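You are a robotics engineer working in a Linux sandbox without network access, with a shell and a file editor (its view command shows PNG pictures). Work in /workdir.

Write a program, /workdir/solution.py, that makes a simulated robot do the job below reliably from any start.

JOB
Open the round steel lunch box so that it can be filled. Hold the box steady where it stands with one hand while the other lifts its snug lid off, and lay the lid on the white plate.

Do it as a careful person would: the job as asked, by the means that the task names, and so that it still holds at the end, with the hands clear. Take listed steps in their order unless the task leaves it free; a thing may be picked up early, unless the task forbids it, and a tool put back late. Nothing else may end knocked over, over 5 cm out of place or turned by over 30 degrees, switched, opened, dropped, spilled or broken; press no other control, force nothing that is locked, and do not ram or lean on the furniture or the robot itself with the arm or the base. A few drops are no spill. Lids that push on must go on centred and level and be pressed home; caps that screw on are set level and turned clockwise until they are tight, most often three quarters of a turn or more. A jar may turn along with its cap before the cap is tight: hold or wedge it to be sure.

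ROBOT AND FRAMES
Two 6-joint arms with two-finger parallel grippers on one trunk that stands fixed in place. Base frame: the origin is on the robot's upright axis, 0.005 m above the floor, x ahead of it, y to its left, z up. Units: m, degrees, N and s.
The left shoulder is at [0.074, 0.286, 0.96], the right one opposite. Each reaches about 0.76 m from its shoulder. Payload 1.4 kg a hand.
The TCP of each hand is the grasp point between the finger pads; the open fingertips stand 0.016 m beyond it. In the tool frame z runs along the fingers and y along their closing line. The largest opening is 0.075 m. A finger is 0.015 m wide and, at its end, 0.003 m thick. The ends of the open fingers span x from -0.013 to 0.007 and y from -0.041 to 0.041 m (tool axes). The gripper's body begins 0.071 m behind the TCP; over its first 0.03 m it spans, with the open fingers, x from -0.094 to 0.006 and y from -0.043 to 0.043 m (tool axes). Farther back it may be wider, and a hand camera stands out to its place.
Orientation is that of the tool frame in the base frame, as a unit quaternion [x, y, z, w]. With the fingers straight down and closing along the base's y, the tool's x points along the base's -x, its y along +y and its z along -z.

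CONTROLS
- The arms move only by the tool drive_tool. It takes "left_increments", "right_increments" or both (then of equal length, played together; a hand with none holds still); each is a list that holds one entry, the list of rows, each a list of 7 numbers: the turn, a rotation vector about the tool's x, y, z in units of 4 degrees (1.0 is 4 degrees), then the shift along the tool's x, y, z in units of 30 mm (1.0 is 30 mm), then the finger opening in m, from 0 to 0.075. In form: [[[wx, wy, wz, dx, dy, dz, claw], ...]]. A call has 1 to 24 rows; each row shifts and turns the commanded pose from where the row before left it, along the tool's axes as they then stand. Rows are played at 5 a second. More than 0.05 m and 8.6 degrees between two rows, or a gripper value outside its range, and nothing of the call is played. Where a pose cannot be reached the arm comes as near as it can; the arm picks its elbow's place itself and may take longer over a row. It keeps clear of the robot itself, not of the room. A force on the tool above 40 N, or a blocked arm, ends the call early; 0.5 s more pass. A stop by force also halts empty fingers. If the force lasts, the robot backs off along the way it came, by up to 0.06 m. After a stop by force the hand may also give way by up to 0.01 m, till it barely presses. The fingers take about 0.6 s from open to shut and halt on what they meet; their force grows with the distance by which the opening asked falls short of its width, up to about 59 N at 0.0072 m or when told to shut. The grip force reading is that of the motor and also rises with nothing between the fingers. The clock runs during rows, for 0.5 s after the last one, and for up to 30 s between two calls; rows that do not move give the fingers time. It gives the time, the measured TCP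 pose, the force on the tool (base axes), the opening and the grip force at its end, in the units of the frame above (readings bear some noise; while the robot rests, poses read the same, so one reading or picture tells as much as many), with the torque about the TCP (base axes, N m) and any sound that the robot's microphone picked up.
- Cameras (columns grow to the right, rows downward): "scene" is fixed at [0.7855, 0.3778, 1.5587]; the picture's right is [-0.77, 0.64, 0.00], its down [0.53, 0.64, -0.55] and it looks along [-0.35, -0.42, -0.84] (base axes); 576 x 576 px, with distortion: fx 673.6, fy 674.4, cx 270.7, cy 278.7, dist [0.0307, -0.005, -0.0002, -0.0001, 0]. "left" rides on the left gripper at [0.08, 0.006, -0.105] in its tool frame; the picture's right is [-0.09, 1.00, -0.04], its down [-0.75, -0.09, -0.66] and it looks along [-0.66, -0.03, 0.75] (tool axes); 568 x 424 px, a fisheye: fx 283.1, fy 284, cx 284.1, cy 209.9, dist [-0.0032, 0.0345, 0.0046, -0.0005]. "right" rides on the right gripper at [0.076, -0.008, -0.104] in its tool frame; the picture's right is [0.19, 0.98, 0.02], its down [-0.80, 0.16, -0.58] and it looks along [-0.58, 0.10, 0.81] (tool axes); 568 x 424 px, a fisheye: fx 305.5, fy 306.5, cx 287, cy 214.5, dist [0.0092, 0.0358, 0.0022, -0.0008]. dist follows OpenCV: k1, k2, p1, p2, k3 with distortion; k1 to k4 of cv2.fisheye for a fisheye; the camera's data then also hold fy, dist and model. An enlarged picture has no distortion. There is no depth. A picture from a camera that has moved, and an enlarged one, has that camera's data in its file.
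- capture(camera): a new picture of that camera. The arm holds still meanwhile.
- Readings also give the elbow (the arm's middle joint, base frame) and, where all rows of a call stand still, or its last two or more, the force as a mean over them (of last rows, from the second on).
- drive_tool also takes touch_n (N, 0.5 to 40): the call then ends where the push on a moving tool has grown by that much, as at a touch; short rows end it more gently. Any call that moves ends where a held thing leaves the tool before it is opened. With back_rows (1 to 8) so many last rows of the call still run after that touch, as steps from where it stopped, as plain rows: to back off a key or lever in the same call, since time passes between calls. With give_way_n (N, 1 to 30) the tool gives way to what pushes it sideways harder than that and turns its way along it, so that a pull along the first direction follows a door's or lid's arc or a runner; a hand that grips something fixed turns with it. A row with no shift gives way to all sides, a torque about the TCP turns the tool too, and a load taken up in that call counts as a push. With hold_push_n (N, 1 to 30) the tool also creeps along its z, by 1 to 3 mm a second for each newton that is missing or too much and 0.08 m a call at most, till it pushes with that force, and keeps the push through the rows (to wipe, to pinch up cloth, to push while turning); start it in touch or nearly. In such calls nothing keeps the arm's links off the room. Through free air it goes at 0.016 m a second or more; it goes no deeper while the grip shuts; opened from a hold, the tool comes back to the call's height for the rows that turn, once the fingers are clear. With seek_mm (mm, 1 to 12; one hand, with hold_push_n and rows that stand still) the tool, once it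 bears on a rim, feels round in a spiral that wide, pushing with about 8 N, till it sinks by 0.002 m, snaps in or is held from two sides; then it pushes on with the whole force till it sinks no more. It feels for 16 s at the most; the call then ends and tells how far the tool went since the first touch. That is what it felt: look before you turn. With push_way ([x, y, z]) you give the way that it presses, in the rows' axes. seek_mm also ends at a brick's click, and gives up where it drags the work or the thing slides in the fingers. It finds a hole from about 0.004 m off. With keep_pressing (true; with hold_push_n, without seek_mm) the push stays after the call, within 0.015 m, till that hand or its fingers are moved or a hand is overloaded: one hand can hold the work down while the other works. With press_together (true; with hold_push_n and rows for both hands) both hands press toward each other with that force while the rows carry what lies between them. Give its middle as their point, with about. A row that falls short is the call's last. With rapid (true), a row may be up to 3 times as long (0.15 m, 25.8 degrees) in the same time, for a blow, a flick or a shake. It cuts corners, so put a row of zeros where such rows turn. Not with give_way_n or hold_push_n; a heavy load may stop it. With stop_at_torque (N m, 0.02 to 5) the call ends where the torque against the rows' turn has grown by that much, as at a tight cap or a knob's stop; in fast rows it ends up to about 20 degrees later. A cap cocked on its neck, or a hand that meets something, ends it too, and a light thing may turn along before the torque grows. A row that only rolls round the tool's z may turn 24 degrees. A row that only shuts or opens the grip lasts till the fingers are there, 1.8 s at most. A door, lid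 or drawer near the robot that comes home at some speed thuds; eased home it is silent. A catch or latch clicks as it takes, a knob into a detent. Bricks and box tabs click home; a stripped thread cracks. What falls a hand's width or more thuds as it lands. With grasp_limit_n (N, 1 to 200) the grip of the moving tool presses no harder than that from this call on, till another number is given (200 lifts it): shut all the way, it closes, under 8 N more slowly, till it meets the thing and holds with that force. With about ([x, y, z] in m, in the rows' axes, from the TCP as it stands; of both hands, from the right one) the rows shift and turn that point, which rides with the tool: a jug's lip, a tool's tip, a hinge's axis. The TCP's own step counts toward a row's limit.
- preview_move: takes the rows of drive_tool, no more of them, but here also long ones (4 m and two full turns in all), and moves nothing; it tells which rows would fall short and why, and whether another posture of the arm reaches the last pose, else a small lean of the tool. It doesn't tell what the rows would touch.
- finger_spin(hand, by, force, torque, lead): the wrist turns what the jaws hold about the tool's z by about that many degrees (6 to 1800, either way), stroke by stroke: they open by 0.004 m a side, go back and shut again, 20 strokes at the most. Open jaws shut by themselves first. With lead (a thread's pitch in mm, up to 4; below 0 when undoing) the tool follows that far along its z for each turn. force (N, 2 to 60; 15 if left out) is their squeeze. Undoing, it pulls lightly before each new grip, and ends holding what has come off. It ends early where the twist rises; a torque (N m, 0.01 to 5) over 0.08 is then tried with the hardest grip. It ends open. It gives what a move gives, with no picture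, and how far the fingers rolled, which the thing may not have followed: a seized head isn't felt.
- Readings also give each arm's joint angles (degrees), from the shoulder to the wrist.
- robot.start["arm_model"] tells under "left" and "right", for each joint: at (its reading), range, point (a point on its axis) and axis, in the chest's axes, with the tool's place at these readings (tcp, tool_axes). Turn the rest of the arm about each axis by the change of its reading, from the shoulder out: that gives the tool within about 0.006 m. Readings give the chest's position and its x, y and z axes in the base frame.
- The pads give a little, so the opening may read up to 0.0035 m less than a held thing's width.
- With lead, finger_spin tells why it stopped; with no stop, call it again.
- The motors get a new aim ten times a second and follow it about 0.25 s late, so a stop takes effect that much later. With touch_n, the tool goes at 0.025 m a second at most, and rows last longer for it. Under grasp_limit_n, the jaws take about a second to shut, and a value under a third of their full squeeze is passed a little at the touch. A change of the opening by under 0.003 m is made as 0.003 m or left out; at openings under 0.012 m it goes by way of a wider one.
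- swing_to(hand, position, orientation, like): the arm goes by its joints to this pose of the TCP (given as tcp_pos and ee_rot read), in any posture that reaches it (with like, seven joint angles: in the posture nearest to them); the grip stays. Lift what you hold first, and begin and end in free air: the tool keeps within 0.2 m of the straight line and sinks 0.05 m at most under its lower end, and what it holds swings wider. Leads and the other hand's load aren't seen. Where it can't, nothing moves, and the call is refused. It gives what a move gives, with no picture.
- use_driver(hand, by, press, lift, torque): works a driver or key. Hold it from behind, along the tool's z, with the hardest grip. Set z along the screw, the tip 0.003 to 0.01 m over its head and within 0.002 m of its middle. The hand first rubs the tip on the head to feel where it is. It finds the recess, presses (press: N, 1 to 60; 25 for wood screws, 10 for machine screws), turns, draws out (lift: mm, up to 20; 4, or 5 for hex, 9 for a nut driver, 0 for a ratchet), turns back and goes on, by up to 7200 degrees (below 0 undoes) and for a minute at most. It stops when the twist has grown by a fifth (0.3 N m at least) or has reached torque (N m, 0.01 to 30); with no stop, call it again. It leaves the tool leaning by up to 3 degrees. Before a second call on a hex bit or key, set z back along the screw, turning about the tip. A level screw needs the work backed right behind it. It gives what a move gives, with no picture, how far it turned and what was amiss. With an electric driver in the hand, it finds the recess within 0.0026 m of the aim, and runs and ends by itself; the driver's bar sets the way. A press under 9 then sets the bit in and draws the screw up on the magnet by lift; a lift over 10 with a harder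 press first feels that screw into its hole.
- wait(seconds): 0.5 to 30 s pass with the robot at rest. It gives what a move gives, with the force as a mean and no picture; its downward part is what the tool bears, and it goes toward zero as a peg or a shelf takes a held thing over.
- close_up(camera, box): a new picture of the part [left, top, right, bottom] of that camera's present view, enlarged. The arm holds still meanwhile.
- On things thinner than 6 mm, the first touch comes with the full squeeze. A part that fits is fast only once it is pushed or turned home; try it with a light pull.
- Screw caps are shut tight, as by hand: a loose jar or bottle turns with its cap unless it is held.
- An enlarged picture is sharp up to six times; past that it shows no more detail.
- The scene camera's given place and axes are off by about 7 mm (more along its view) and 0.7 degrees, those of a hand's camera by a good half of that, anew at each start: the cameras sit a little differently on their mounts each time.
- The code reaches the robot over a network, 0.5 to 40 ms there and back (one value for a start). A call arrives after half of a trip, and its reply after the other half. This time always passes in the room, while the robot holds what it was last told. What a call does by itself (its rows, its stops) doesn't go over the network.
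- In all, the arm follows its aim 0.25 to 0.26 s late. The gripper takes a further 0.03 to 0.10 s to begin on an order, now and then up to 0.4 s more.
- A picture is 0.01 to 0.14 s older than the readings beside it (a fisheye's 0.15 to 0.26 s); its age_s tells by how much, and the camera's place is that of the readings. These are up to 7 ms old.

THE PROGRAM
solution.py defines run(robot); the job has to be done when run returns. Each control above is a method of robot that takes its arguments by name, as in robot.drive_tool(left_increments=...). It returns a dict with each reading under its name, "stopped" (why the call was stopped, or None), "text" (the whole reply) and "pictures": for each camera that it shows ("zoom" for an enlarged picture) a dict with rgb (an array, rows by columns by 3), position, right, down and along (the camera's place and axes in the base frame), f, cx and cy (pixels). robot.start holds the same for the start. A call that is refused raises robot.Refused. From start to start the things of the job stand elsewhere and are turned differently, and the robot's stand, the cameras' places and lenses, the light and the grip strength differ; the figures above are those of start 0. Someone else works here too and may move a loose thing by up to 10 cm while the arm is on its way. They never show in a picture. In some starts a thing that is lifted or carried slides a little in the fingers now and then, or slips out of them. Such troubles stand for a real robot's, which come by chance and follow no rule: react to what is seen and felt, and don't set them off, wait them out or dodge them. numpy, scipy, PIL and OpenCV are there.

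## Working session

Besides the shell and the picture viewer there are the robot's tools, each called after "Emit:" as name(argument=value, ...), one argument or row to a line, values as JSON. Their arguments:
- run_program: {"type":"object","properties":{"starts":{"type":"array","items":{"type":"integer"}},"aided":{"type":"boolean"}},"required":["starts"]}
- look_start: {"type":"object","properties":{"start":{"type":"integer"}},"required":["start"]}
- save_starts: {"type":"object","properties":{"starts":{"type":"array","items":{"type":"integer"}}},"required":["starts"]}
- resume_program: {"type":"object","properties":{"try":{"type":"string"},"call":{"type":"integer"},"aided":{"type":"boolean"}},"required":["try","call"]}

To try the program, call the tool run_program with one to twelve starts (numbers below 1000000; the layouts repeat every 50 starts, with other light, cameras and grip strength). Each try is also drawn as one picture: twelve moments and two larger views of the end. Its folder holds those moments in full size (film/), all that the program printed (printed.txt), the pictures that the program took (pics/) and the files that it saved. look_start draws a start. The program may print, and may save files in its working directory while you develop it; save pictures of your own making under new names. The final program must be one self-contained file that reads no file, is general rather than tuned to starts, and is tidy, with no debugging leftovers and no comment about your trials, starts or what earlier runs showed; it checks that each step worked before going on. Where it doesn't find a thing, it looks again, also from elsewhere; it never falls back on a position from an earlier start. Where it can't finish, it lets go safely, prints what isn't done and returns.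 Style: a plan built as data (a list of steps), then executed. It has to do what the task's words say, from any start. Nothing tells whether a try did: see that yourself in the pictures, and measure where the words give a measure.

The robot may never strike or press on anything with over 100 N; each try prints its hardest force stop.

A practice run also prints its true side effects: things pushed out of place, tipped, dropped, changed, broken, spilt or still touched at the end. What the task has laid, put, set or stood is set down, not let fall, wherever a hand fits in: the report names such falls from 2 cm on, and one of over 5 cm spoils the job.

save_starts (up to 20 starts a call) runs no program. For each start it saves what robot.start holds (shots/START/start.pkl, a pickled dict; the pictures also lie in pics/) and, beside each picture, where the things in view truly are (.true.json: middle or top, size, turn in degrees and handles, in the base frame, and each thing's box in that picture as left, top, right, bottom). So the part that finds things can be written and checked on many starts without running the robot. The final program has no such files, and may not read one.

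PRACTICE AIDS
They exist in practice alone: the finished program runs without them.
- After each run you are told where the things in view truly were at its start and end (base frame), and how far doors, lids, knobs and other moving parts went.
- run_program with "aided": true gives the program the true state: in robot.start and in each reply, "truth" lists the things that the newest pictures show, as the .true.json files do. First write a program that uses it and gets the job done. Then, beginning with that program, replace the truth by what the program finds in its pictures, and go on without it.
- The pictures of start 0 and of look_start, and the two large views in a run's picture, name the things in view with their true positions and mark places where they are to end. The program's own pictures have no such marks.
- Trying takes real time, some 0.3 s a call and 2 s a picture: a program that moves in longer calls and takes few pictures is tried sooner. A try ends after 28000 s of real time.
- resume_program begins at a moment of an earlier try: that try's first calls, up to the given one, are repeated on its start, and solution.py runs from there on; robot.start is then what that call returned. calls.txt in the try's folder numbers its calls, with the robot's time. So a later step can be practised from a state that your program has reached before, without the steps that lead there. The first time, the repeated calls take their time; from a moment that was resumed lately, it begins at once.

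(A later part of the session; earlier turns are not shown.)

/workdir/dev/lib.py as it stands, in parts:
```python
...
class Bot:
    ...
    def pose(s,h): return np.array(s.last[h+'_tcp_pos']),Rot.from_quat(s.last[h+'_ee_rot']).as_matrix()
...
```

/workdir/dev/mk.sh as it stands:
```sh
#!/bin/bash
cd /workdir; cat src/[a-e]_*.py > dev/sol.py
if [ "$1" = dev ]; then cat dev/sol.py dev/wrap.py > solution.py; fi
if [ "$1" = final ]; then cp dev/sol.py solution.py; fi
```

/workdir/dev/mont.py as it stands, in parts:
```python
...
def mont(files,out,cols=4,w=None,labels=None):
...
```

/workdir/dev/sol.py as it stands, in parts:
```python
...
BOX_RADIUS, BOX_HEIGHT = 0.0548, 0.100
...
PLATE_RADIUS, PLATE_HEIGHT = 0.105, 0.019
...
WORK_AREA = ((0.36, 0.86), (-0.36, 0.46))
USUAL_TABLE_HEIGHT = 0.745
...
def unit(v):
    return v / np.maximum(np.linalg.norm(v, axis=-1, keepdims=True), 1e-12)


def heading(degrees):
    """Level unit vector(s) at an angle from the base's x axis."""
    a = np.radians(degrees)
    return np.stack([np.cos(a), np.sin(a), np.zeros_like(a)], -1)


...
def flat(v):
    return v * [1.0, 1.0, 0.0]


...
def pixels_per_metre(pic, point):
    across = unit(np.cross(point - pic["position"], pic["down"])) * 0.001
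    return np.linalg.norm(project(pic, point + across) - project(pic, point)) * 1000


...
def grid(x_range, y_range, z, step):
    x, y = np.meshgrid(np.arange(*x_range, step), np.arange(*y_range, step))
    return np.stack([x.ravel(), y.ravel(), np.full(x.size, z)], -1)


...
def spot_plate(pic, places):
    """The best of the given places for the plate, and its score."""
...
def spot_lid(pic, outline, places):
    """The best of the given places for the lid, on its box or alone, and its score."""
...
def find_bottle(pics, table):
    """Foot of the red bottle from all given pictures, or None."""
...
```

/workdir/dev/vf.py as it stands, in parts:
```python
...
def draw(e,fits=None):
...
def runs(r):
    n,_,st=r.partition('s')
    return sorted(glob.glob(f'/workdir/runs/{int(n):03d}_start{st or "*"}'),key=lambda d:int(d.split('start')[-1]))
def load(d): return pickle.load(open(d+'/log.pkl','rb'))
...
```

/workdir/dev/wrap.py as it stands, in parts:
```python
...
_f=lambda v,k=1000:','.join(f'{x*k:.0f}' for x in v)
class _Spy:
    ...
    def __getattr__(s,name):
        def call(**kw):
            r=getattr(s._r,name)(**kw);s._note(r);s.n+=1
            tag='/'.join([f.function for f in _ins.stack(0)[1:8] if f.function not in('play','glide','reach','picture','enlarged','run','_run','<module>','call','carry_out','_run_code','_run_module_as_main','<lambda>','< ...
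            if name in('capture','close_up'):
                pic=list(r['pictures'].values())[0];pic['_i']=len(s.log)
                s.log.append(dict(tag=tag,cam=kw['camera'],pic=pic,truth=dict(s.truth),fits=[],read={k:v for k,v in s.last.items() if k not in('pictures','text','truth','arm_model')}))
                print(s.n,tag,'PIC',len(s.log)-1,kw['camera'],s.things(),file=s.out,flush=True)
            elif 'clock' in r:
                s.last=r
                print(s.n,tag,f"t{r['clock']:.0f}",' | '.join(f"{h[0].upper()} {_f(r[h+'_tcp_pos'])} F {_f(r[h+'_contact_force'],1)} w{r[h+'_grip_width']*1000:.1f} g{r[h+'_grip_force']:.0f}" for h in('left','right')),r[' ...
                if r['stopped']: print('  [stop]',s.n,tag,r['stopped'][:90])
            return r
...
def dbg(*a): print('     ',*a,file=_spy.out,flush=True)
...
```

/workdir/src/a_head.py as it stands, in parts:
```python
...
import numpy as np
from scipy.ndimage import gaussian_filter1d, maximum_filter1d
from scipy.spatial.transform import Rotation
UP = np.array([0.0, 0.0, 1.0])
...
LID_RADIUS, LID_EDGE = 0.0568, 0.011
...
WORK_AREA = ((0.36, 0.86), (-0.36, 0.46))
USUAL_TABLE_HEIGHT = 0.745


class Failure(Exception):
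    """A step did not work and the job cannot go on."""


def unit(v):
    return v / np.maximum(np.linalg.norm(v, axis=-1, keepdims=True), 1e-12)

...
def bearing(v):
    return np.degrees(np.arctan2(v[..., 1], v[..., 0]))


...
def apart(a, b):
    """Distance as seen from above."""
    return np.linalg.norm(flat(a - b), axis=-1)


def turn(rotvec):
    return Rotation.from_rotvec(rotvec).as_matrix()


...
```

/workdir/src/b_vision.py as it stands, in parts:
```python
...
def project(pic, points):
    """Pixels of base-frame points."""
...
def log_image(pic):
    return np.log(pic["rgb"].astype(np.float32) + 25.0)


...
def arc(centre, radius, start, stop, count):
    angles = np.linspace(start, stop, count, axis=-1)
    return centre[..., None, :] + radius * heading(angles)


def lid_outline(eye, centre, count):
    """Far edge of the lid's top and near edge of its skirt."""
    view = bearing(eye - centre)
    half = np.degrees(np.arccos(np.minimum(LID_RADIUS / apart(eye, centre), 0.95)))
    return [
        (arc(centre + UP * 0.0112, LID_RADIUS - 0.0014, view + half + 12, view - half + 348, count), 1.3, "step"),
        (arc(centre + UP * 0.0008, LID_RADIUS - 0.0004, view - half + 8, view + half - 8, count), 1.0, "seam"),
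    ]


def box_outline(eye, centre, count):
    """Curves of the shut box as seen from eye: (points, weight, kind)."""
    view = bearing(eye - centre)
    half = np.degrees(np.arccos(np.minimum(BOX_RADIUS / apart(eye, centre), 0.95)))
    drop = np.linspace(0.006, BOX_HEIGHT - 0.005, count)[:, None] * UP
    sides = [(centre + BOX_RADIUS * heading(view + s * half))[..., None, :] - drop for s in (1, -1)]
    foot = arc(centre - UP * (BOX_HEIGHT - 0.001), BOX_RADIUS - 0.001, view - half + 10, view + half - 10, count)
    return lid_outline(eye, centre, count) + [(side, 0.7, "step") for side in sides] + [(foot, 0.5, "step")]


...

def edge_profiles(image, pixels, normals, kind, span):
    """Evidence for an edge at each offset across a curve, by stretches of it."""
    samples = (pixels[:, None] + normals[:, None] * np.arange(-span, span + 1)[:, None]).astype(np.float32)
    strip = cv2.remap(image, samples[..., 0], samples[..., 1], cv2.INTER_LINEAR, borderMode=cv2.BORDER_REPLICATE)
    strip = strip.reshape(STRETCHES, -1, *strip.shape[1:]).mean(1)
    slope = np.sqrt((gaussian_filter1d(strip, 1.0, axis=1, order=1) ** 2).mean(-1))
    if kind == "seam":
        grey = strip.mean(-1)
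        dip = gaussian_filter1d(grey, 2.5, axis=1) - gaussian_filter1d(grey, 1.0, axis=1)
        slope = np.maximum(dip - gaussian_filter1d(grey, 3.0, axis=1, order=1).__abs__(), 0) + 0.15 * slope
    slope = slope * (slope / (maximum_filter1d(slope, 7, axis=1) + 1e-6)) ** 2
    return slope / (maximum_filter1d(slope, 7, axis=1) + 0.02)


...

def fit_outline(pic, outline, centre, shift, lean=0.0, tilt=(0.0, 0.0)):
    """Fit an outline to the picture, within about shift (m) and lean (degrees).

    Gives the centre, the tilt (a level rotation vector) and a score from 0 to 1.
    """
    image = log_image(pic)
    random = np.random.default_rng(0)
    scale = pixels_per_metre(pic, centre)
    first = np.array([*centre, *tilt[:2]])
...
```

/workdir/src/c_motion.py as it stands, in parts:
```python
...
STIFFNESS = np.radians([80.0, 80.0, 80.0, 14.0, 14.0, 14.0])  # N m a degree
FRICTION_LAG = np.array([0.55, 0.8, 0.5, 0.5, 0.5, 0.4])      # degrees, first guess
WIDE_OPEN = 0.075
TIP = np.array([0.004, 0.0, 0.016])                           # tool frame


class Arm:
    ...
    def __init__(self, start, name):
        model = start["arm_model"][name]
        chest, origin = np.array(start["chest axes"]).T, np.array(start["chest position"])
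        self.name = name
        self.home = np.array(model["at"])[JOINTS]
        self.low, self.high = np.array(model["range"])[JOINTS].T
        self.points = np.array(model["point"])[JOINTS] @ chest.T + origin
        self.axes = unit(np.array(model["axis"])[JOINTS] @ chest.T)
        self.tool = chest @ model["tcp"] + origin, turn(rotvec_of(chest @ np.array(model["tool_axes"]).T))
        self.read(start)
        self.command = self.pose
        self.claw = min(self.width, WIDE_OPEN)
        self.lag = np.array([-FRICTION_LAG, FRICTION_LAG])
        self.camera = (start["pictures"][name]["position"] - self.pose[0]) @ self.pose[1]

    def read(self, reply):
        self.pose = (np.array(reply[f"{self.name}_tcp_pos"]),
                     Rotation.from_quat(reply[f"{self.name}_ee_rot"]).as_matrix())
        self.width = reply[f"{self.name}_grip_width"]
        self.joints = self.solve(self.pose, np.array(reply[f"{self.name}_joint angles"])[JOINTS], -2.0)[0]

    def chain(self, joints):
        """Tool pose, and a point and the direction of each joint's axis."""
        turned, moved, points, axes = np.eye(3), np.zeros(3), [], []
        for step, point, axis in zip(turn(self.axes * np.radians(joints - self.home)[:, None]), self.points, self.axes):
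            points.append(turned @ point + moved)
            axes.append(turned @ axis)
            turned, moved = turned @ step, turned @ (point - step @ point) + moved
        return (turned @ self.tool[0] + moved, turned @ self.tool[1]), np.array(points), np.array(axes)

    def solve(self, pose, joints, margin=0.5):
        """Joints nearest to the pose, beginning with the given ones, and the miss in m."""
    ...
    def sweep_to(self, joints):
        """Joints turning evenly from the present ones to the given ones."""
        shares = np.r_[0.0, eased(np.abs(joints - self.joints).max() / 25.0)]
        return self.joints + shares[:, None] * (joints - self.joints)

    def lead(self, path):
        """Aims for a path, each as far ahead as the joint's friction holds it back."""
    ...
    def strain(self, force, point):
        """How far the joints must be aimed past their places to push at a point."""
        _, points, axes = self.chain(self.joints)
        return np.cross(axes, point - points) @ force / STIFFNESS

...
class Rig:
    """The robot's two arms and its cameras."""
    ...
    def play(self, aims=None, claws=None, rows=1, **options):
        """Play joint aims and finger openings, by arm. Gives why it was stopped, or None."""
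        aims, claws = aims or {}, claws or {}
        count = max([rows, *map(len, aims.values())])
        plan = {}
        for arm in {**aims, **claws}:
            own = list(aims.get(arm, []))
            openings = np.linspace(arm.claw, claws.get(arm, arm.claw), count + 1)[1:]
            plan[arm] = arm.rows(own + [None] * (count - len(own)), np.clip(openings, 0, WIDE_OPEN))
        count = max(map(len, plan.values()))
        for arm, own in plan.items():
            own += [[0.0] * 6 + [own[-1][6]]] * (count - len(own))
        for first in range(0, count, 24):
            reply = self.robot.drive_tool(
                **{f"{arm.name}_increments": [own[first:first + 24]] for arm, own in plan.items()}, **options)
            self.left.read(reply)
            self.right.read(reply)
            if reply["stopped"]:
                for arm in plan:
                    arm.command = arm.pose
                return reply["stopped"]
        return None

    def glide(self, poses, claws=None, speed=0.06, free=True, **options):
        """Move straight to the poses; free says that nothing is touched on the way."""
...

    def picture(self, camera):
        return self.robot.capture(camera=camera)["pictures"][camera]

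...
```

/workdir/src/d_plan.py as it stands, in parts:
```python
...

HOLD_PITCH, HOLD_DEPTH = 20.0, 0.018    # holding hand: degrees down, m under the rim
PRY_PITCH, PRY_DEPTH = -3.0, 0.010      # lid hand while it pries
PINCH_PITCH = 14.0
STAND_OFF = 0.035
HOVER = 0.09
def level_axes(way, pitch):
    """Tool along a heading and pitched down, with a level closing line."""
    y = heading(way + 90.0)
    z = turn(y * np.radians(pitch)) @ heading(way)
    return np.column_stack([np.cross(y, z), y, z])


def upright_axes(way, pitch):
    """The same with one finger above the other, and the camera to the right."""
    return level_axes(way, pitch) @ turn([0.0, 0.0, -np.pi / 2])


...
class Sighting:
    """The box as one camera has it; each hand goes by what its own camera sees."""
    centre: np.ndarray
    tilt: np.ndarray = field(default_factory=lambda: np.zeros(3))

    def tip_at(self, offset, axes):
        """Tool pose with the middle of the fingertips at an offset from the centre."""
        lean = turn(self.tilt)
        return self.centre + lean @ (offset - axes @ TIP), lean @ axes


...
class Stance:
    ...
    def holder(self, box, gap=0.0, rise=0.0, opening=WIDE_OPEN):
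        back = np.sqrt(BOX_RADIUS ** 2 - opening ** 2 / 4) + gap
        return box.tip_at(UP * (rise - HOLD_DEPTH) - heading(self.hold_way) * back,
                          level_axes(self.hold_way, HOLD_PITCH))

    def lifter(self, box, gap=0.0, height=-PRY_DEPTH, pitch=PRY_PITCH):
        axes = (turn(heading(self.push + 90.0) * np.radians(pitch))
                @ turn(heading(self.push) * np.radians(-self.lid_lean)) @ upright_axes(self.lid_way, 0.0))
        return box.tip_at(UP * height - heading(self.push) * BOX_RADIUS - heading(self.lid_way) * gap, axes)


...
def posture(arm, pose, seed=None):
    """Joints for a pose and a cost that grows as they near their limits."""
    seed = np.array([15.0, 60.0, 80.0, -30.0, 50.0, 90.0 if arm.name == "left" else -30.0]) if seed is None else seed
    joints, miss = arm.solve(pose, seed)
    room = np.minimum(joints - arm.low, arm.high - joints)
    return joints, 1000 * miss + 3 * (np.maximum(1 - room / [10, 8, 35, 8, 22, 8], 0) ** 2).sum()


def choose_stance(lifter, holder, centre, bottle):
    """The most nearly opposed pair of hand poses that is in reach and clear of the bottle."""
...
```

View /workdir/dev/m1.png

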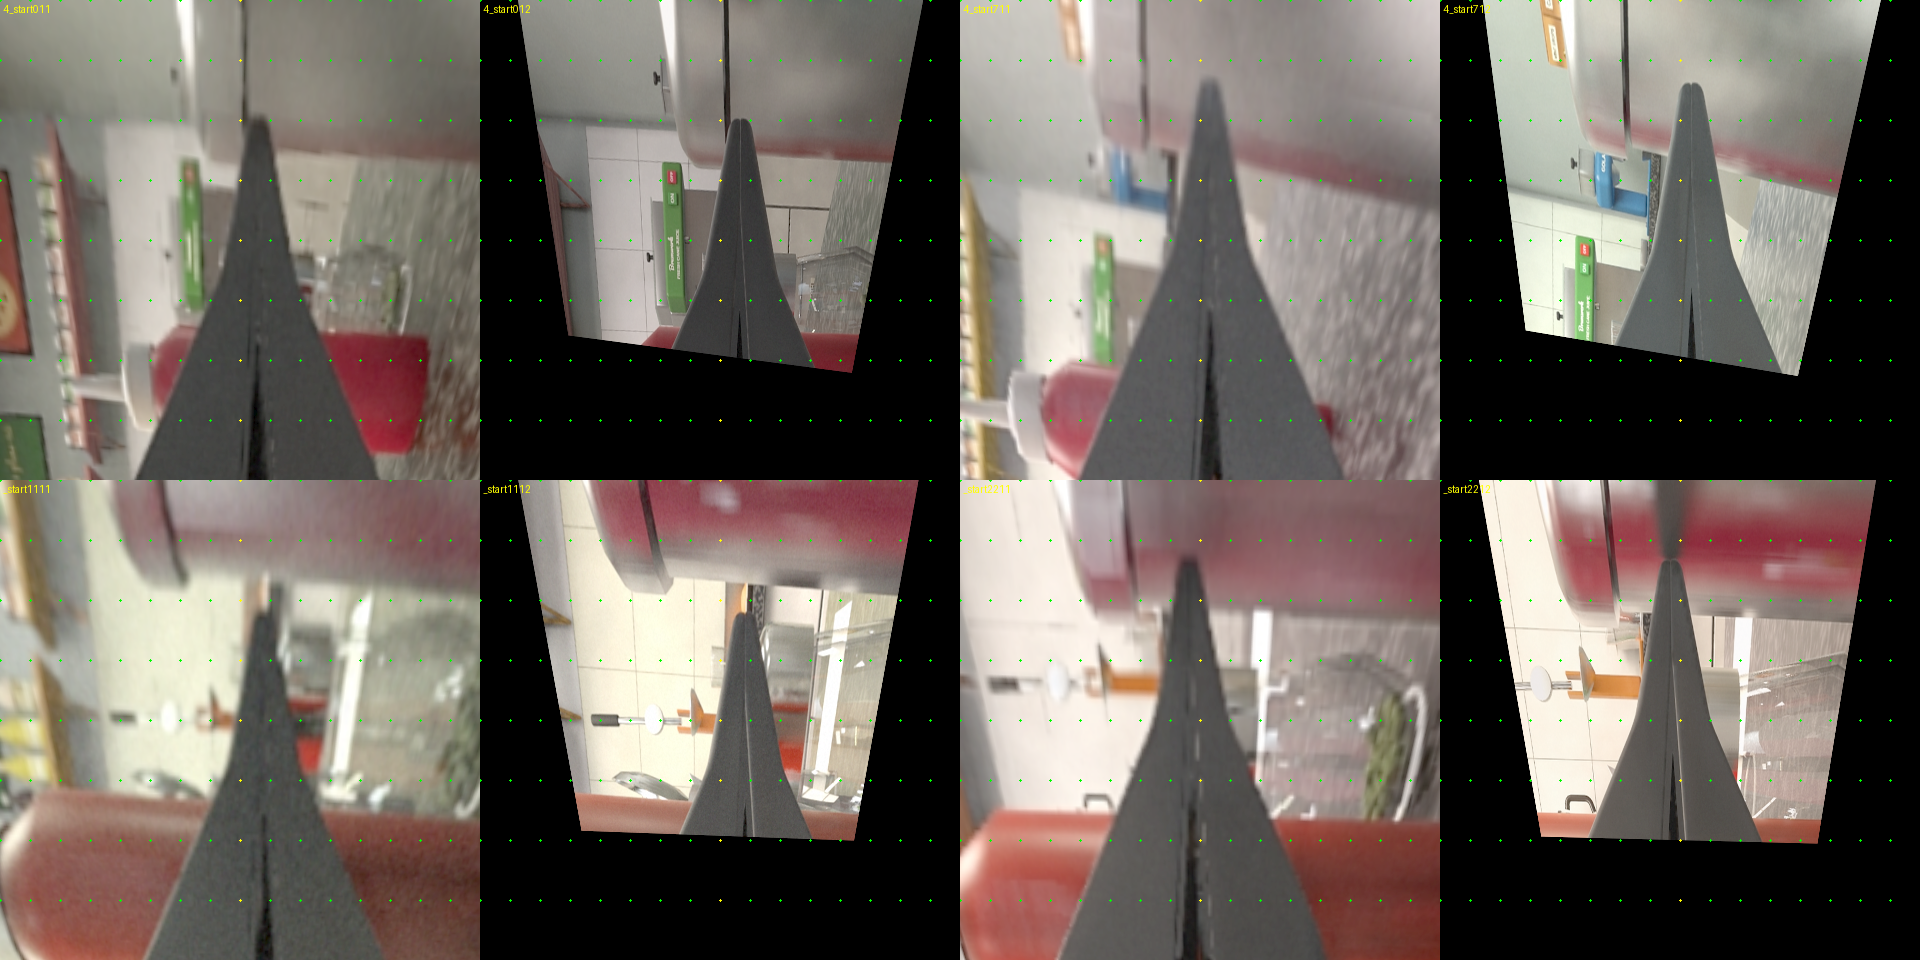

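```bash
cd /workdir && python3 - <<'E'
import re
s=open('src/b_vision.py').read()
a=s.index('def lid_outline'); b=s.index('def box_outline')
s=s[:a]+'''def lid_outline(eye, centre, count):
    """Curves of the lid as seen from eye, each as (points, weight, kind)."""
    view = bearing(eye - centre)
    half = np.degrees(np.arccos(np.minimum(LID_RADIUS / apart(eye, centre), 0.95)))
    from_above = (eye - centre) @ UP > LID_EDGE
    middle, reach = np.where(from_above, view + 180, view), np.where(from_above, 168 - half, half - 10)
    return [
        (arc(centre + UP * LID_EDGE, LID_RADIUS - 0.0014, middle - reach, middle + reach, count), 1.2, "step"),
        (arc(centre + UP * 0.0007, LID_RADIUS - 0.0008, view - half + 8, view + half - 8, count), 1.2, "seam"),
    ]


'''+s[b:]
s=s.replace('''    """Curves of the shut box as seen from eye: (points, weight, kind)."""
''','''    """Curves of the shut box: its lid, its two sides and its foot."""
''')
a=s.index('def edge_profiles'); b=s.index('def fit_outline')
s=s[:a]+'''def sample(image, pixels):
    """The image's values on a grid of pixel positions."""
    pixels = pixels.astype(np.float32)
    return cv2.remap(image, pixels[..., 0], pixels[..., 1], cv2.INTER_LINEAR, borderMode=cv2.BORDER_REPLICATE)


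def edge_profiles(image, pixels, normals, kind, span):
    """Evidence for an edge (or a thin dark line) at each offset across a curve, by stretches of it."""
    strip = sample(image, pixels[:, None] + normals[:, None] * np.arange(-span, span + 1)[:, None])
    strip = strip.reshape(STRETCHES, -1, *strip.shape[1:]).mean(1)
    slope = np.sqrt((gaussian_filter1d(strip, 1.0, axis=1, order=1) ** 2).mean(-1))
    peak = maximum_filter1d(slope, 7, axis=1)
    edges = (slope / (peak + 1e-6)) ** 3 * peak / (peak + 0.02)
    if kind == "step":
        return edges
    grey = strip.mean(-1)
    dip = grey_closing(grey, (1, 9)) - grey
    return np.maximum(dip ** 2 / (dip ** 2 + 0.2 ** 2), 0.4 * edges)


'''+s[b:]
s+='''def find_fingertips(pic, pose):
    """Where the shut fingers' tip appears, as a point in the tool frame, and a score from 0 to 1."""
    y, z = np.meshgrid(np.arange(-0.012, 0.012, 0.0002), np.arange(-0.018, 0.018, 0.0003))
    tips = TIP + np.stack([np.zeros(y.size), y.ravel(), z.ravel()], -1)
    back = np.linspace(0.001, 0.045, 20)
    half = np.interp(back, *FINGER_PROFILE)
    edge = [(side * h, -b, side, 0.2) for side in (1, -1) for h, b in zip(half, back)]
    edge = np.array(edge + [(side, 0.0, 0.0, 2.0) for side in np.linspace(-0.001, 0.001, 6)])
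    points, outward = np.pad(edge[:, :2], ((0, 0), (1, 0))), np.pad(edge[:, 2:], ((0, 0), (1, 0))) * 0.0004
    image = cv2.GaussianBlur(log_image(pic), (0, 0), 0.8)
    inner, outer = (sample(image, project(pic, (tips[:, None] + points + s * outward) @ pose[1].T + pose[0]))
                    for s in (-1, 1))
    colour = np.median(inner, axis=1, keepdims=True)
    outside, inside = (np.abs(values - colour).mean(-1) for values in (outer, inner))
    scores = (outside / (outside + 0.2) - inside / (inside + 0.2)).mean(1)
    return tips[scores.argmax()], scores.max()


'''
open('src/b_vision.py','w').write(s)
s=open('src/a_head.py').read()
s=s.replace("import gaussian_filter1d, maximum","import gaussian_filter1d, grey_closing, maximum")
s=s.replace('''USUAL_TABLE_HEIGHT = 0.745
''','''USUAL_TABLE_HEIGHT = 0.745

# The hands (m, tool frame).
WIDE_OPEN = 0.075
TIP = np.array([0.004, 0.0, 0.016])
FINGER_PROFILE = ((0.001, 0.020, 0.027, 0.060), (0.0018, 0.0049, 0.0064, 0.0202))  # way back from the tip, thickness

STRETCHES = 12  # parts in which each curve of an outline is matched
''')
open('src/a_head.py','w').write(s)
s=open('src/c_motion.py').read()
s=s.replace('''WIDE_OPEN = 0.075
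TIP = np.array([0.004, 0.0, 0.016])                           # tool frame
''','').replace("[0.55, 0.8, 0.5, 0.5, 0.5, 0.4]","[0.25, 0.8, 0.4, 0.4, 0.4, 0.3]")
open('src/c_motion.py','w').write(s)
E
bash dev/mk.sh; cat > dev/t4.py <<'E'
import sys,time; sys.path.insert(0,'dev')
from vf import *
np.set_printoptions(precision=1,suppress=True,linewidth=160)
ims=[];lab=[]
rng=np.random.default_rng(1)
for d in runs('14'):
    L=load(d)
    e=L[12]; p=np.array(e['read']['left_tcp_pos']);R=Rotation.from_quat(e['read']['left_ee_rot']).as_matrix()
    for i in(12,10):
        t0=time.time();t,s=find_fingertips(L[i]['pic'],(p,R)); print(d[-8:],i,t*1000,round(s,2),round(time.time()-t0,2))
    for i in (2,4,6,8,10):
        e=L[i]; c0,t0=e['fits'][0][4][:2]
        res=[fit_outline(e['pic'],box_outline,c0+rng.uniform(-.015,.015,3),0.02,6) for k in range(4)]
        b=max(res,key=lambda r:r[2])
        h=e['cam'];p=np.array(e['read'][h+'_tcp_pos']);R=Rotation.from_quat(e['read'][h+'_ee_rot']).as_matrix()
        o=(p+R@TIP-b[0])@turn(b[1])
        print(i,b[0]*1000,np.degrees(b[1][:2]),'%.2f'%b[2],[f'{np.linalg.norm(r[0]-b[0])*1000:.1f}/{np.degrees(np.linalg.norm(r[1]-b[1])):.1f}' for r in res],'tip r %.1f z %.1f'%(np.hypot(*o[:2])*1000,o[2]*1000))
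        if i in(2,8,10): ims.append(draw(e,[('box_outline',0,0,0,b)]));lab.append(d[-8:])
mont(ims,'dev/m1.png',4,420,lab)
E
python3 dev/t4.py
```

```text
4_start0 12 [ 4.   3.4 14.2] 0.57 0.22
4_start0 10 [ 4.   3.  14.2] 0.47 0.18
2 [606.3 -75.1 833.6] [ 0.8 -3.2] 0.47 ['5.4/5.8', '0.1/0.1', '0.3/0.1', '0.0/0.0'] tip r 96.0 z 103.7
4 [597.4 -81.1 831.5] [-1.   2.5] 0.61 ['0.0/0.0', '1.8/1.0', '0.2/0.2', '0.3/0.3'] tip r 74.9 z -15.5
6 [599.7 -79.9 831.6] [ 0.8 -3.7] 0.49 ['0.5/0.4', '0.5/0.1', '0.0/0.0', '0.1/0.2'] tip r 89.9 z -5.7
8 [596.4 -80.2 830.8] [-1.6  2.3] 0.50 ['13.4/0.3', '13.4/0.3', '0.3/0.4', '0.0/0.0'] tip r 53.0 z -7.5
10 [600.6 -80.7 831.6] [ 1.2 -3.5] 0.47 ['0.3/0.4', '0.3/0.4', '0.4/0.4', '0.0/0.0'] tip r 65.5 z 0.8
4_start7 12 [ 4.   2.2 19.6] 0.52 0.16
4_start7 10 [ 4.   2.2 19. ] 0.46 0.13
2 [527.9  48.8 852.7] [-0.7 -0.3] 0.48 ['0.2/0.1', '0.2/0.1', '0.0/0.0', '0.2/0.1'] tip r 94.6 z 81.8
4 [529.4  52.7 863.8] [ 0.7 -2.5] 0.58 ['0.0/0.0', '0.7/1.2', '0.5/0.8', '0.2/0.5'] tip r 80.0 z -26.6
6 [528.8  48.4 847.8] [ 0.2 -0.9] 0.50 ['0.0/0.0', '0.2/0.3', '0.6/0.2', '0.3/0.1'] tip r 89.7 z -7.9
8 [526.9  57.  866.4] [ 1.4 -2.5] 0.49 ['1.8/0.4', '0.0/0.0', '0.6/0.3', '1.7/0.7'] tip r 55.9 z -20.5
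10 [529.2  48.8 847.4] [-0.1 -0.9] 0.52 ['0.7/0.3', '0.2/0.2', '0.0/0.0', '0.5/0.2'] tip r 65.7 z -9.2
_start11 12 [ 4.   4.6 12.1] 0.45 0.17
_start11 10 [ 4.   4.6 12.1] 0.41 0.14
2 [717.7 -46.6 848.9] [-0.8 -0.2] 0.46 ['0.1/0.2', '0.0/0.0', '0.2/0.1', '0.3/0.0'] tip r 94.0 z 85.9
4 [716.1 -50.5 850.2] [-0.3 -0.1] 0.58 ['0.4/0.5', '0.3/0.4', '0.0/0.0', '0.3/0.5'] tip r 71.9 z -18.8
6 [718.5 -46.2 846.3] [0.7 0.9] 0.55 ['0.2/0.3', '0.2/0.1', '0.2/0.2', '0.0/0.0'] tip r 86.0 z -10.0
8 [719.  -50.4 855. ] [-0.5 -0.7] 0.53 ['0.1/0.2', '0.3/0.4', '0.4/0.3', '0.0/0.0'] tip r 54.0 z -19.4
10 [718.2 -46.9 848.8] [-0.3  0.1] 0.58 ['0.0/0.0', '0.4/0.3', '0.3/0.1', '0.2/0.1'] tip r 66.9 z -12.9
_start22 12 [ 4.  -1.2 20.2] 0.48 0.15
_start22 10 [ 4.  -1.4 20.2] 0.37 0.13
2 [691.7 -46.7 858.3] [-1.4 -2.6] 0.42 ['0.1/0.2', '0.4/0.0', '0.4/0.0', '0.0/0.0'] tip r 109.8 z 81.0
4 [696.2 -29.1 872. ] [ 1.8 -5.9] 0.57 ['0.3/0.4', '0.0/0.0', '0.2/0.2', '0.2/0.2'] tip r 97.6 z -30.8
6 [682.9 -46.5 859.3] [-2.1 -3.2] 0.54 ['0.6/0.6', '0.0/0.0', '0.1/0.1', '0.1/0.1'] tip r 79.6 z -5.0
8 [691.7 -29.6 865.8] [ 3.9 -5. ] 0.49 ['1.0/0.9', '0.1/0.0', '0.3/0.3', '0.0/0.0'] tip r 52.6 z -12.0
10 [683.7 -45.4 858.6] [-2.1 -2.7] 0.50 ['0.1/0.1', '0.0/0.0', '0.4/0.5', '0.3/0.3'] tip r 60.4 z -10.6
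```

View /workdir/dev/m1.png

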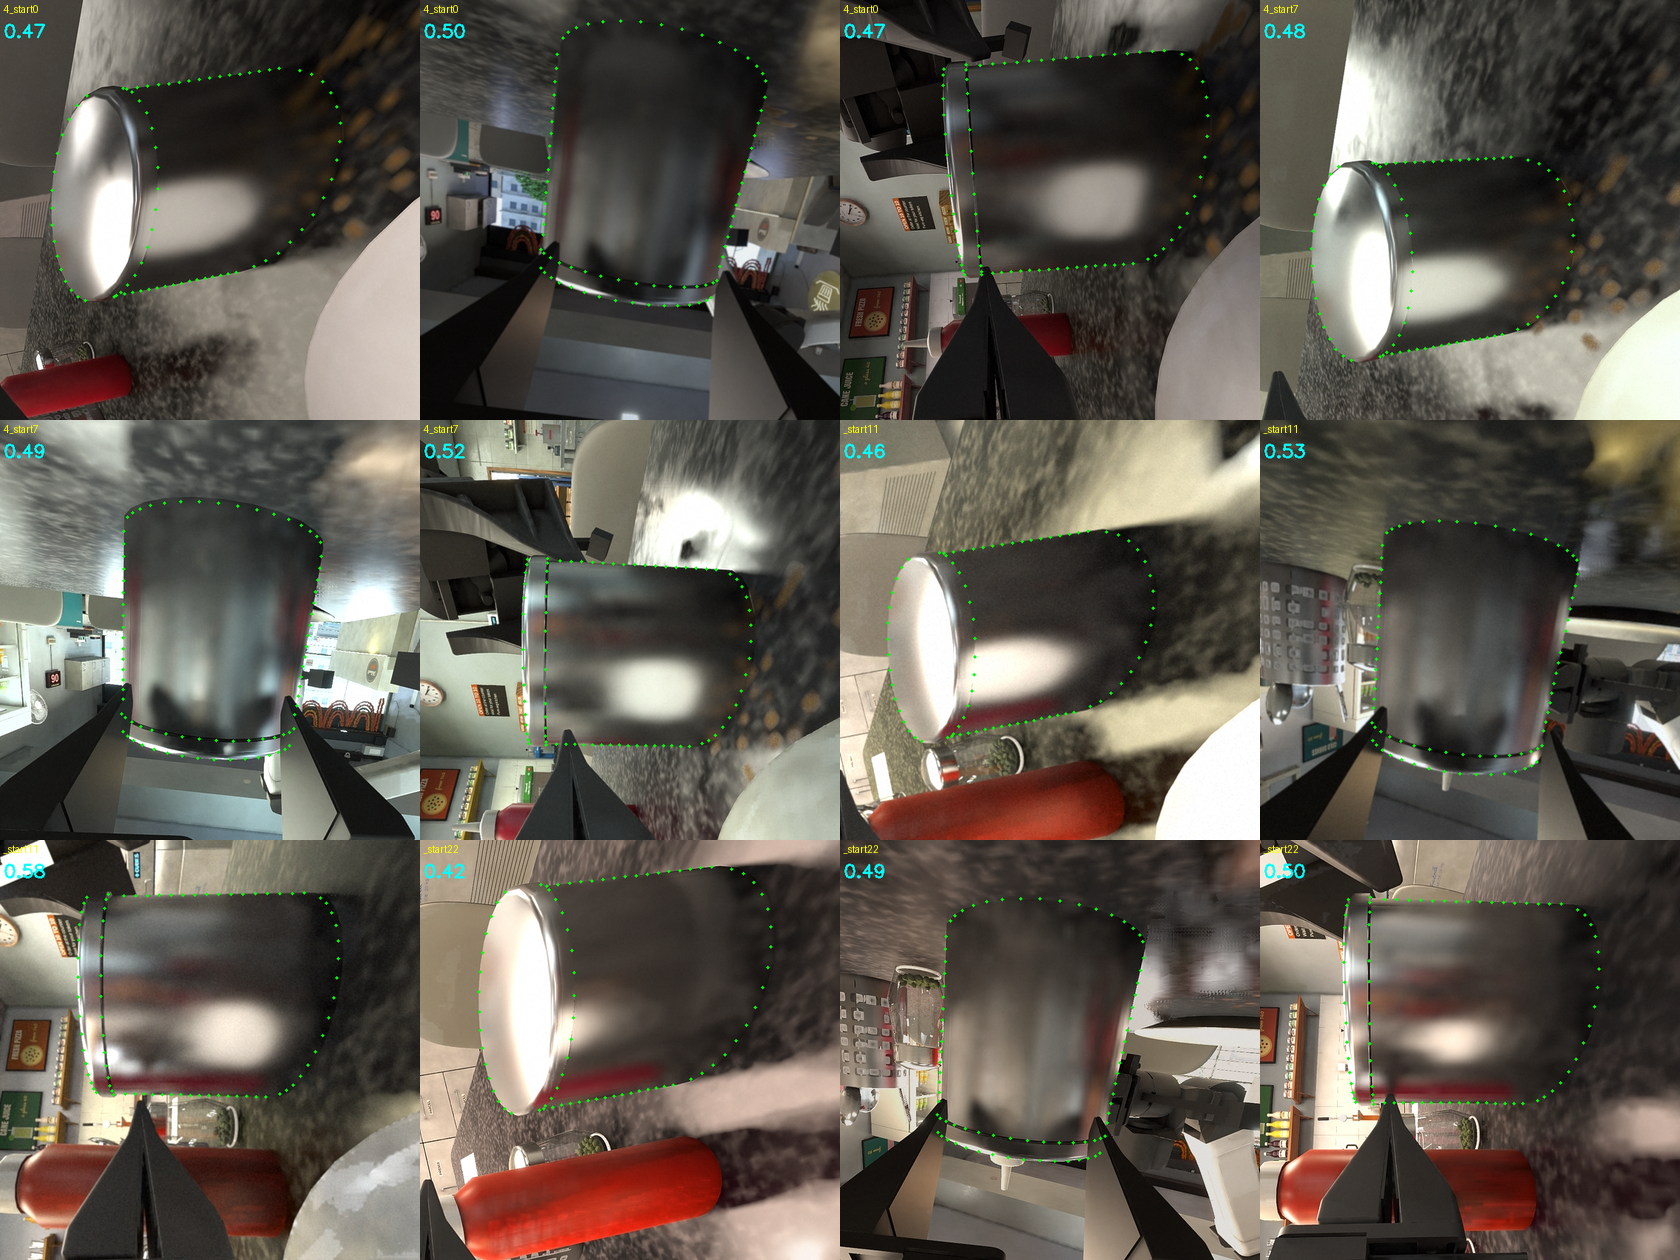

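```bash
cd /workdir && python3 - <<'E'
s=open('src/c_motion.py').read()
s=s.replace('''        self.camera = (start["pictures"][name]["position"] - self.pose[0]) @ self.pose[1]
''','''        self.first_view = start["pictures"][name], self.pose
        self.camera_error = np.zeros(3)
''')
s=s.replace('''    def chain(self, joints):''','''    def tip(self):
        return self.pose[0] + self.pose[1] @ TIP

    def view(self):
        """The data of the hand's camera where it is now."""
        pic, (position, axes) = self.first_view
        turned = self.pose[1] @ axes.T
        return {**pic, **{key: turned @ pic[key] for key in ("right", "down", "along")},
                "position": self.pose[0] + turned @ (pic["position"] - position)}

    def chain(self, joints):''')
s=s.replace('''            openings = np.linspace(arm.claw, claws.get(arm, arm.claw), count + 1)[1:]
''','''            claw = claws.get(arm, arm.claw)
            openings = np.linspace(np.median([arm.claw, arm.width, claw]), claw, count + 1)[1:]
''')
a=s.index('    def picture(self, camera)')
s=s[:a]+'''    def overview(self):
        return self.robot.capture(camera="scene")["pictures"]["scene"]

    def close_up(self, arm, centre, radius):
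        """An enlarged picture of a ball about centre, from the arm's camera or else the scene's."""
        view = arm.view() if arm else self.robot.start["pictures"]["scene"]
        size = np.array(view["rgb"].shape[1::-1])
        half = min(radius * pixels_per_metre(view, centre), size.min() / 2 - 1)
        middle = np.clip(project(view, centre), half, size - half)
        box = [int(v) for v in (*(middle - half), *(middle + half))]
        pic = self.robot.close_up(camera=arm.name if arm else "scene", box=box)["pictures"]["zoom"]
        if arm:
            pic["position"] = pic["position"] - arm.pose[1] @ arm.camera_error
        return pic


'''
open('src/c_motion.py','w').write(s)

s=open('src/d_plan.py').read()
s=s.replace('20.0, 0.018 ','20.0, 0.014 ').replace('-3.0, 0.010 ','-3.0, 0.008 ')
s=s.replace('''    def tip_at(self, offset, axes):
        """Tool pose with the middle of the fingertips at an offset from the centre."""
        lean = turn(self.tilt)
        return self.centre + lean @ (offset - axes @ TIP), lean @ axes
''','''    def pose_with(self, offset, axes, point=TIP):
        """Tool pose that has a point of the tool at an offset from the centre."""
        lean = turn(self.tilt)
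        return self.centre + lean @ (offset - axes @ point), lean @ axes

    def offset_of(self, point):
        return (point - self.centre) @ turn(self.tilt)


def lower_tip(opening):
    """The inner end of the lower finger of an upright hand, in the tool frame."""
    return TIP + [0.0, opening / 2, 0.0]
''').replace('"""The box as one camera has it','"""A thing as one camera has it')
s=s.replace('box.tip_at(UP * (rise','box.pose_with(UP * (rise').replace('''                          level_axes(self.hold''','''                             level_axes(self.hold''')
s=s.replace('''pitch=PRY_PITCH):''','''pitch=PRY_PITCH, opening=0.0):''')
s=s.replace('''        return box.tip_at(UP * height - heading(self.push) * BOX_RADIUS - heading(self.lid_way) * gap, axes)
''','''        offset = UP * height - heading(self.push) * BOX_RADIUS - heading(self.lid_way) * gap
        return box.pose_with(offset, axes, lower_tip(opening))
''')
open('src/d_plan.py','w').write(s)
s=open('dev/wrap.py').read()
s=s.replace("'picture','enlarged'","'overview','close_up'")
open('dev/wrap.py','w').write(s)
E
cat > src/e_job.py <<'E'
# ------------------------------------------------------------------- the job

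DRAW_OUT = 0.022
PLATE_DEPTH = 0.013


class Job:
    def __init__(self, robot):
        self.rig = Rig(robot)
        self.lifter, self.holder = self.rig.left, self.rig.right
        self.seen = {}

    def survey(self):
        pics = self.rig.robot.start["pictures"]
        pic = pics["scene"]
        self.plate, _ = spot_plate(pic, grid(*WORK_AREA, USUAL_TABLE_HEIGHT + PLATE_HEIGHT, 0.004))
        places = grid(*WORK_AREA, USUAL_TABLE_HEIGHT + BOX_HEIGHT, 0.003)
        self.box, _ = spot_lid(pic, box_outline, places[apart(places, self.plate) > 0.12])
        self.bottle = find_bottle(pics.values(), USUAL_TABLE_HEIGHT)
        fit_outline(self.rig.close_up(None, self.box - UP * 0.04, 0.11), box_outline, self.box, 0.015)
        fit_outline(self.rig.close_up(None, self.plate, 0.14), plate_outline, self.plate, 0.015)
        self.stance, _ = choose_stance(self.lifter, self.holder, self.box, self.bottle)
        dbg(self.stance)

    def hover(self):
        box = Sighting(self.box)
        poses = {self.lifter: self.stance.lifter(box, 0.05, HOVER, 10.0), self.holder: self.stance.holder(box, 0.05, HOVER)}
        self.rig.play({arm: arm.lead(arm.sweep_to(posture(arm, pose)[0])) for arm, pose in poses.items()},
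                      dict.fromkeys(poses, 0.0))
        self.rig.play(claws=dict.fromkeys(poses, 0.0), rows=2)
        for arm in poses:
            pic = self.rig.close_up(arm, arm.pose[0], 0.04)
            tip, score = find_fingertips(pic, arm.pose)
            ray = unit((arm.tip() - pic["position"]) @ arm.pose[1])
            arm.camera_error = arm.camera_error + (tip - TIP) - ray * ((tip - TIP) @ ray)
            dbg('cal', _f(arm.camera_error), score)
        self.seen[self.lifter] = box
        self.look(self.lifter, 0.035, 6.0)
        self.seen[self.holder] = Sighting(self.seen[self.lifter].centre)

    def look(self, arm, shift=0.008, lean=3.0):
        box = self.seen[arm]
        pic = self.rig.close_up(arm, box.centre - UP * 0.04, 0.095 + shift)
        best = fit_outline(pic, box_outline, box.centre, shift, lean, box.tilt)
        if shift > 0.01:
            best = max((fit_outline(pic, box_outline, best[0] + UP * dz, 0.006, 3.0, best[1])
                        for dz in (-0.012, 0.0, 0.012)), key=lambda fit: fit[2])
        self.seen[arm] = Sighting(*best[:2])
        o = self.seen[arm].offset_of(arm.tip())
        dbg('look %s score %.2f tip r %.1f z %.1f a %.0f pitch %.1f' % (arm.name, best[2], np.hypot(*o[:2]) * 1000, o[2] * 1000, bearing(-o), self.pitch()))

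    def pitch(self):
        box = self.seen[self.lifter]
        outward = unit(flat(box.offset_of(self.lifter.tip())))
        return np.degrees(np.arcsin(self.lifter.pose[1][:, 1] @ turn(box.tilt) @ outward))

    def both(self, gap):
        return {self.lifter: self.stance.lifter(self.seen[self.lifter], gap),
                self.holder: self.stance.holder(self.seen[self.holder], gap)}

    def close_in(self):
        self.rig.reach(self.both(STAND_OFF), {self.holder: WIDE_OPEN}, speed=0.08, within=0.005)
        self.look(self.holder, 0.03, 7.0)
        self.look(self.lifter, 0.015, 4.0)
        self.rig.reach(self.both(0.01), within=0.002)
        self.look(self.holder)
        self.look(self.lifter)
        self.rig.glide(self.both(0.0), speed=0.02, free=False)

    def press(self, force, lifter_pose, claws=None, rows=8):
        aims = {}
        poses = {self.lifter: lifter_pose, self.holder: self.rest[self.holder]}
        for (arm, pose), sign in zip(poses.items(), (1, -1)):
            now = arm.solve(arm.command, arm.joints, -20.0)[0]
            aim = (arm.solve(pose, arm.joints)[0] + arm.lag.mean(0)
                   + arm.strain(sign * force * heading(self.stance.push), self.seen[arm].centre - UP * 0.011))
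            aims[arm] = np.linspace(now, aim, rows + 1)[1:]
        return self.rig.play(aims, claws)

    def pry(self):
        force = 20.0
        self.rest = self.both(0.0)
        box = self.seen[self.lifter]
        self.press(force, self.rest[self.lifter])
        self.rig.play(claws={self.holder: WIDE_OPEN - 0.003})
        self.look(self.holder)
        pitch = PRY_PITCH
        for _ in range(3):
            self.look(self.lifter, 0.012, 5.0)
            if abs(self.pitch() - PRY_PITCH) < 1.0:
                break
            pitch += PRY_PITCH - self.pitch()
            self.press(force, self.stance.lifter(box, pitch=pitch), rows=4)
        depth = -self.seen[self.lifter].offset_of(self.lifter.tip())[2]
        spread = depth + 0.009
        self.press(force, self.stance.lifter(box, 0.0, 0.006 - PRY_DEPTH, pitch, spread), {self.lifter: spread})
        self.rig.close_up(self.lifter, box.centre - UP * 0.04, 0.1)
        self.press(force, self.stance.lifter(box, pitch=pitch), {self.lifter: 0.0}, rows=5)
        self.press(2.0, self.stance.lifter(box, pitch=pitch))
        self.seen[self.lifter] = box

    def draw_out(self):
        arm, st = self.lifter, self.stance
        self.rig.glide({arm: st.lifter(self.seen[arm], 0.015)}, free=False)
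        self.rig.reach({arm: st.lifter(self.seen[arm], 0.012, -0.008, PINCH_PITCH, 0.03)}, {arm: 0.03}, within=0.002)
        self.look(arm)
        self.rig.glide({arm: st.lifter(self.seen[arm], -0.002, -0.008, PINCH_PITCH, 0.03)}, speed=0.02, free=False)
        self.look(arm)
        box = self.seen[arm]
        self.rig.play(claws={arm: 0.0}, grasp_limit_n=10)
        self.rig.play(claws={arm: 0.0}, rows=3)
        self.rig.close_up(arm, box.centre - UP * 0.04, 0.1)
        self.rig.glide({arm: st.lifter(box, 0.0, 0.005, PINCH_PITCH, LID_EDGE)}, speed=0.02, free=False)
        self.rig.glide({arm: st.lifter(box, DRAW_OUT, 0.004, PINCH_PITCH, LID_EDGE)}, speed=0.02, free=False)
        self.rig.close_up(arm, box.centre - UP * 0.04, 0.1)
        self.rig.play(claws={arm: 0.03}, rows=4, grasp_limit_n=200)

    def grip_lid(self):
        arm, st = self.lifter, self.stance
        box = self.seen[arm]
        self.rig.glide({arm: st.lifter(box, 0.014, -0.008, 0.0, 0.03)}, speed=0.03)
        self.rig.reach({arm: st.lifter(box, 0.004, -0.008, 0.0, 0.03)}, speed=0.02)
        pic = self.rig.close_up(arm, box.centre - UP * 0.04, 0.1)
        self.rig.play(claws={arm: 0.0}, rows=6)
        self.lid = (box.centre - heading(st.lid_way) * DRAW_OUT - arm.pose[0]) @ arm.pose[1]
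        self.lid[1] = LID_EDGE / 2 + 0.001

    def lift_off(self):
        arm, st = self.lifter, self.stance
        self.rig.glide({arm: st.lifter(self.seen[arm], 0.004, 0.045, 0.0, LID_EDGE)}, {self.holder: 0.063}, speed=0.03)
        c = arm.pose[0] + arm.pose[1] @ self.lid
        fit_outline(self.rig.close_up(arm, c, 0.09), lid_outline, c, 0.012, 4.0, np.cross(UP, -arm.pose[1][:, 1]))
        arm = self.holder
        self.rig.glide({arm: st.holder(self.seen[arm], STAND_OFF)}, {arm: WIDE_OPEN}, free=False)
        self.rig.glide({arm: st.holder(self.seen[arm], 0.07, HOVER)}, speed=0.1)

    def lay_down(self):
        arm = self.lifter
        way = -35.0
        plate = Sighting(self.plate + self.seen[arm].centre - self.box, self.seen[arm].tilt)
        far_edge = self.lid + [0.0, 0.0, LID_RADIUS]

        def above(height):
            return plate.pose_with(heading(way) * LID_RADIUS + UP * (height - PLATE_DEPTH), upright_axes(way, 22.0), far_edge)

        self.rig.glide({arm: above(0.11)}, speed=0.08)
        for height, shift in ((0.035, 0.03), (0.0, 0.01)):
            pic = self.rig.close_up(arm, plate.centre, 0.14)
            plate = Sighting(*fit_outline(pic, plate_outline, plate.centre, shift, 4.0, plate.tilt)[:2])
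            self.rig.glide({arm: above(height)}, speed=0.04, free=height > 0)
        self.rig.close_up(arm, plate.centre, 0.14)
        near = flat(plate.offset_of(above(0)[0] + above(0)[1] @ lower_tip(LID_EDGE))) - heading(way) * 0.012
        for back, height in ((0.0, 0.005), (0.025, 0.007), (0.06, 0.09)):
            pose = plate.pose_with(near - heading(way) * back + UP * (height - PLATE_DEPTH), upright_axes(way, 42.0), lower_tip(0.05))
            self.rig.glide({arm: pose}, {arm: 0.05}, speed=0.03, free=False)
            self.rig.close_up(arm, plate.centre, 0.14)
        self.rig.close_up(None, self.plate, 0.14)


def run(robot):
    job = Job(robot)
    for step in (job.survey, job.hover, job.close_in, job.pry, job.draw_out, job.grip_lid, job.lift_off, job.lay_down):
        step()
E
bash dev/mk.sh dev; python3 -c "import solution"
```

```text
(no output)
```

Emit:
run_program(
  starts=[0],
  aided=true,
)

```text
start 0: the program ran to its end; ended at 69 s after 59 calls; force stops 0; side effects: none; picture: runs/015_start0/film.png
truly, at the start (base frame, m): steel lunch box middle [0.601, -0.083, 0.79], turned -58.0 degrees; snack plate middle [0.572, 0.115, 0.749], turned -5.0 degrees; lunch box lid middle [0.601, -0.083, 0.848], turned -58.0 degrees
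truly, at the end (base frame, m): steel lunch box middle [0.603, -0.082, 0.79], turned -58.0 degrees; snack plate middle [0.571, 0.115, 0.749], turned -4.0 degrees; lunch box lid middle [0.601, -0.08, 0.847], turned -56.0 degrees; nozzle cap middle [0.832, -0.095, 0.927], turned 19.0 degrees; ketchup bottle middle [0.832, -0.095, 0.82], turned 19.0 degrees; jar cap middle [0.875, -0.168, 0.813], turned 170.0 degrees; oregano jar middle [0.875, -0.168, 0.771], turned 170.0 degrees; spoon middle [0.943, -0.104, 0.823], turned -134.0 degrees; jar cap middle [0.893, 0.005, 0.813], turned 48.0 degrees; fork middle [0.954, -0.057, 0.824], turned 106.0 degrees; chilli flakes jar middle [0.893, 0.005, 0.771], turned 48.0 degrees; cutlery holder middle [0.962, -0.084, 0.797], turned -34.0 degrees; spoon middle [0.988, -0.091, 0.823], turned -14.0 degrees
  [stop] 22 pry/press stopped in row 8 (right hand): the held thing left the tool; the commanded pose is now the
  [stop] 35 draw_out stopped in row 6 (left hand): the held thing left the tool; the commanded pose is now the
```

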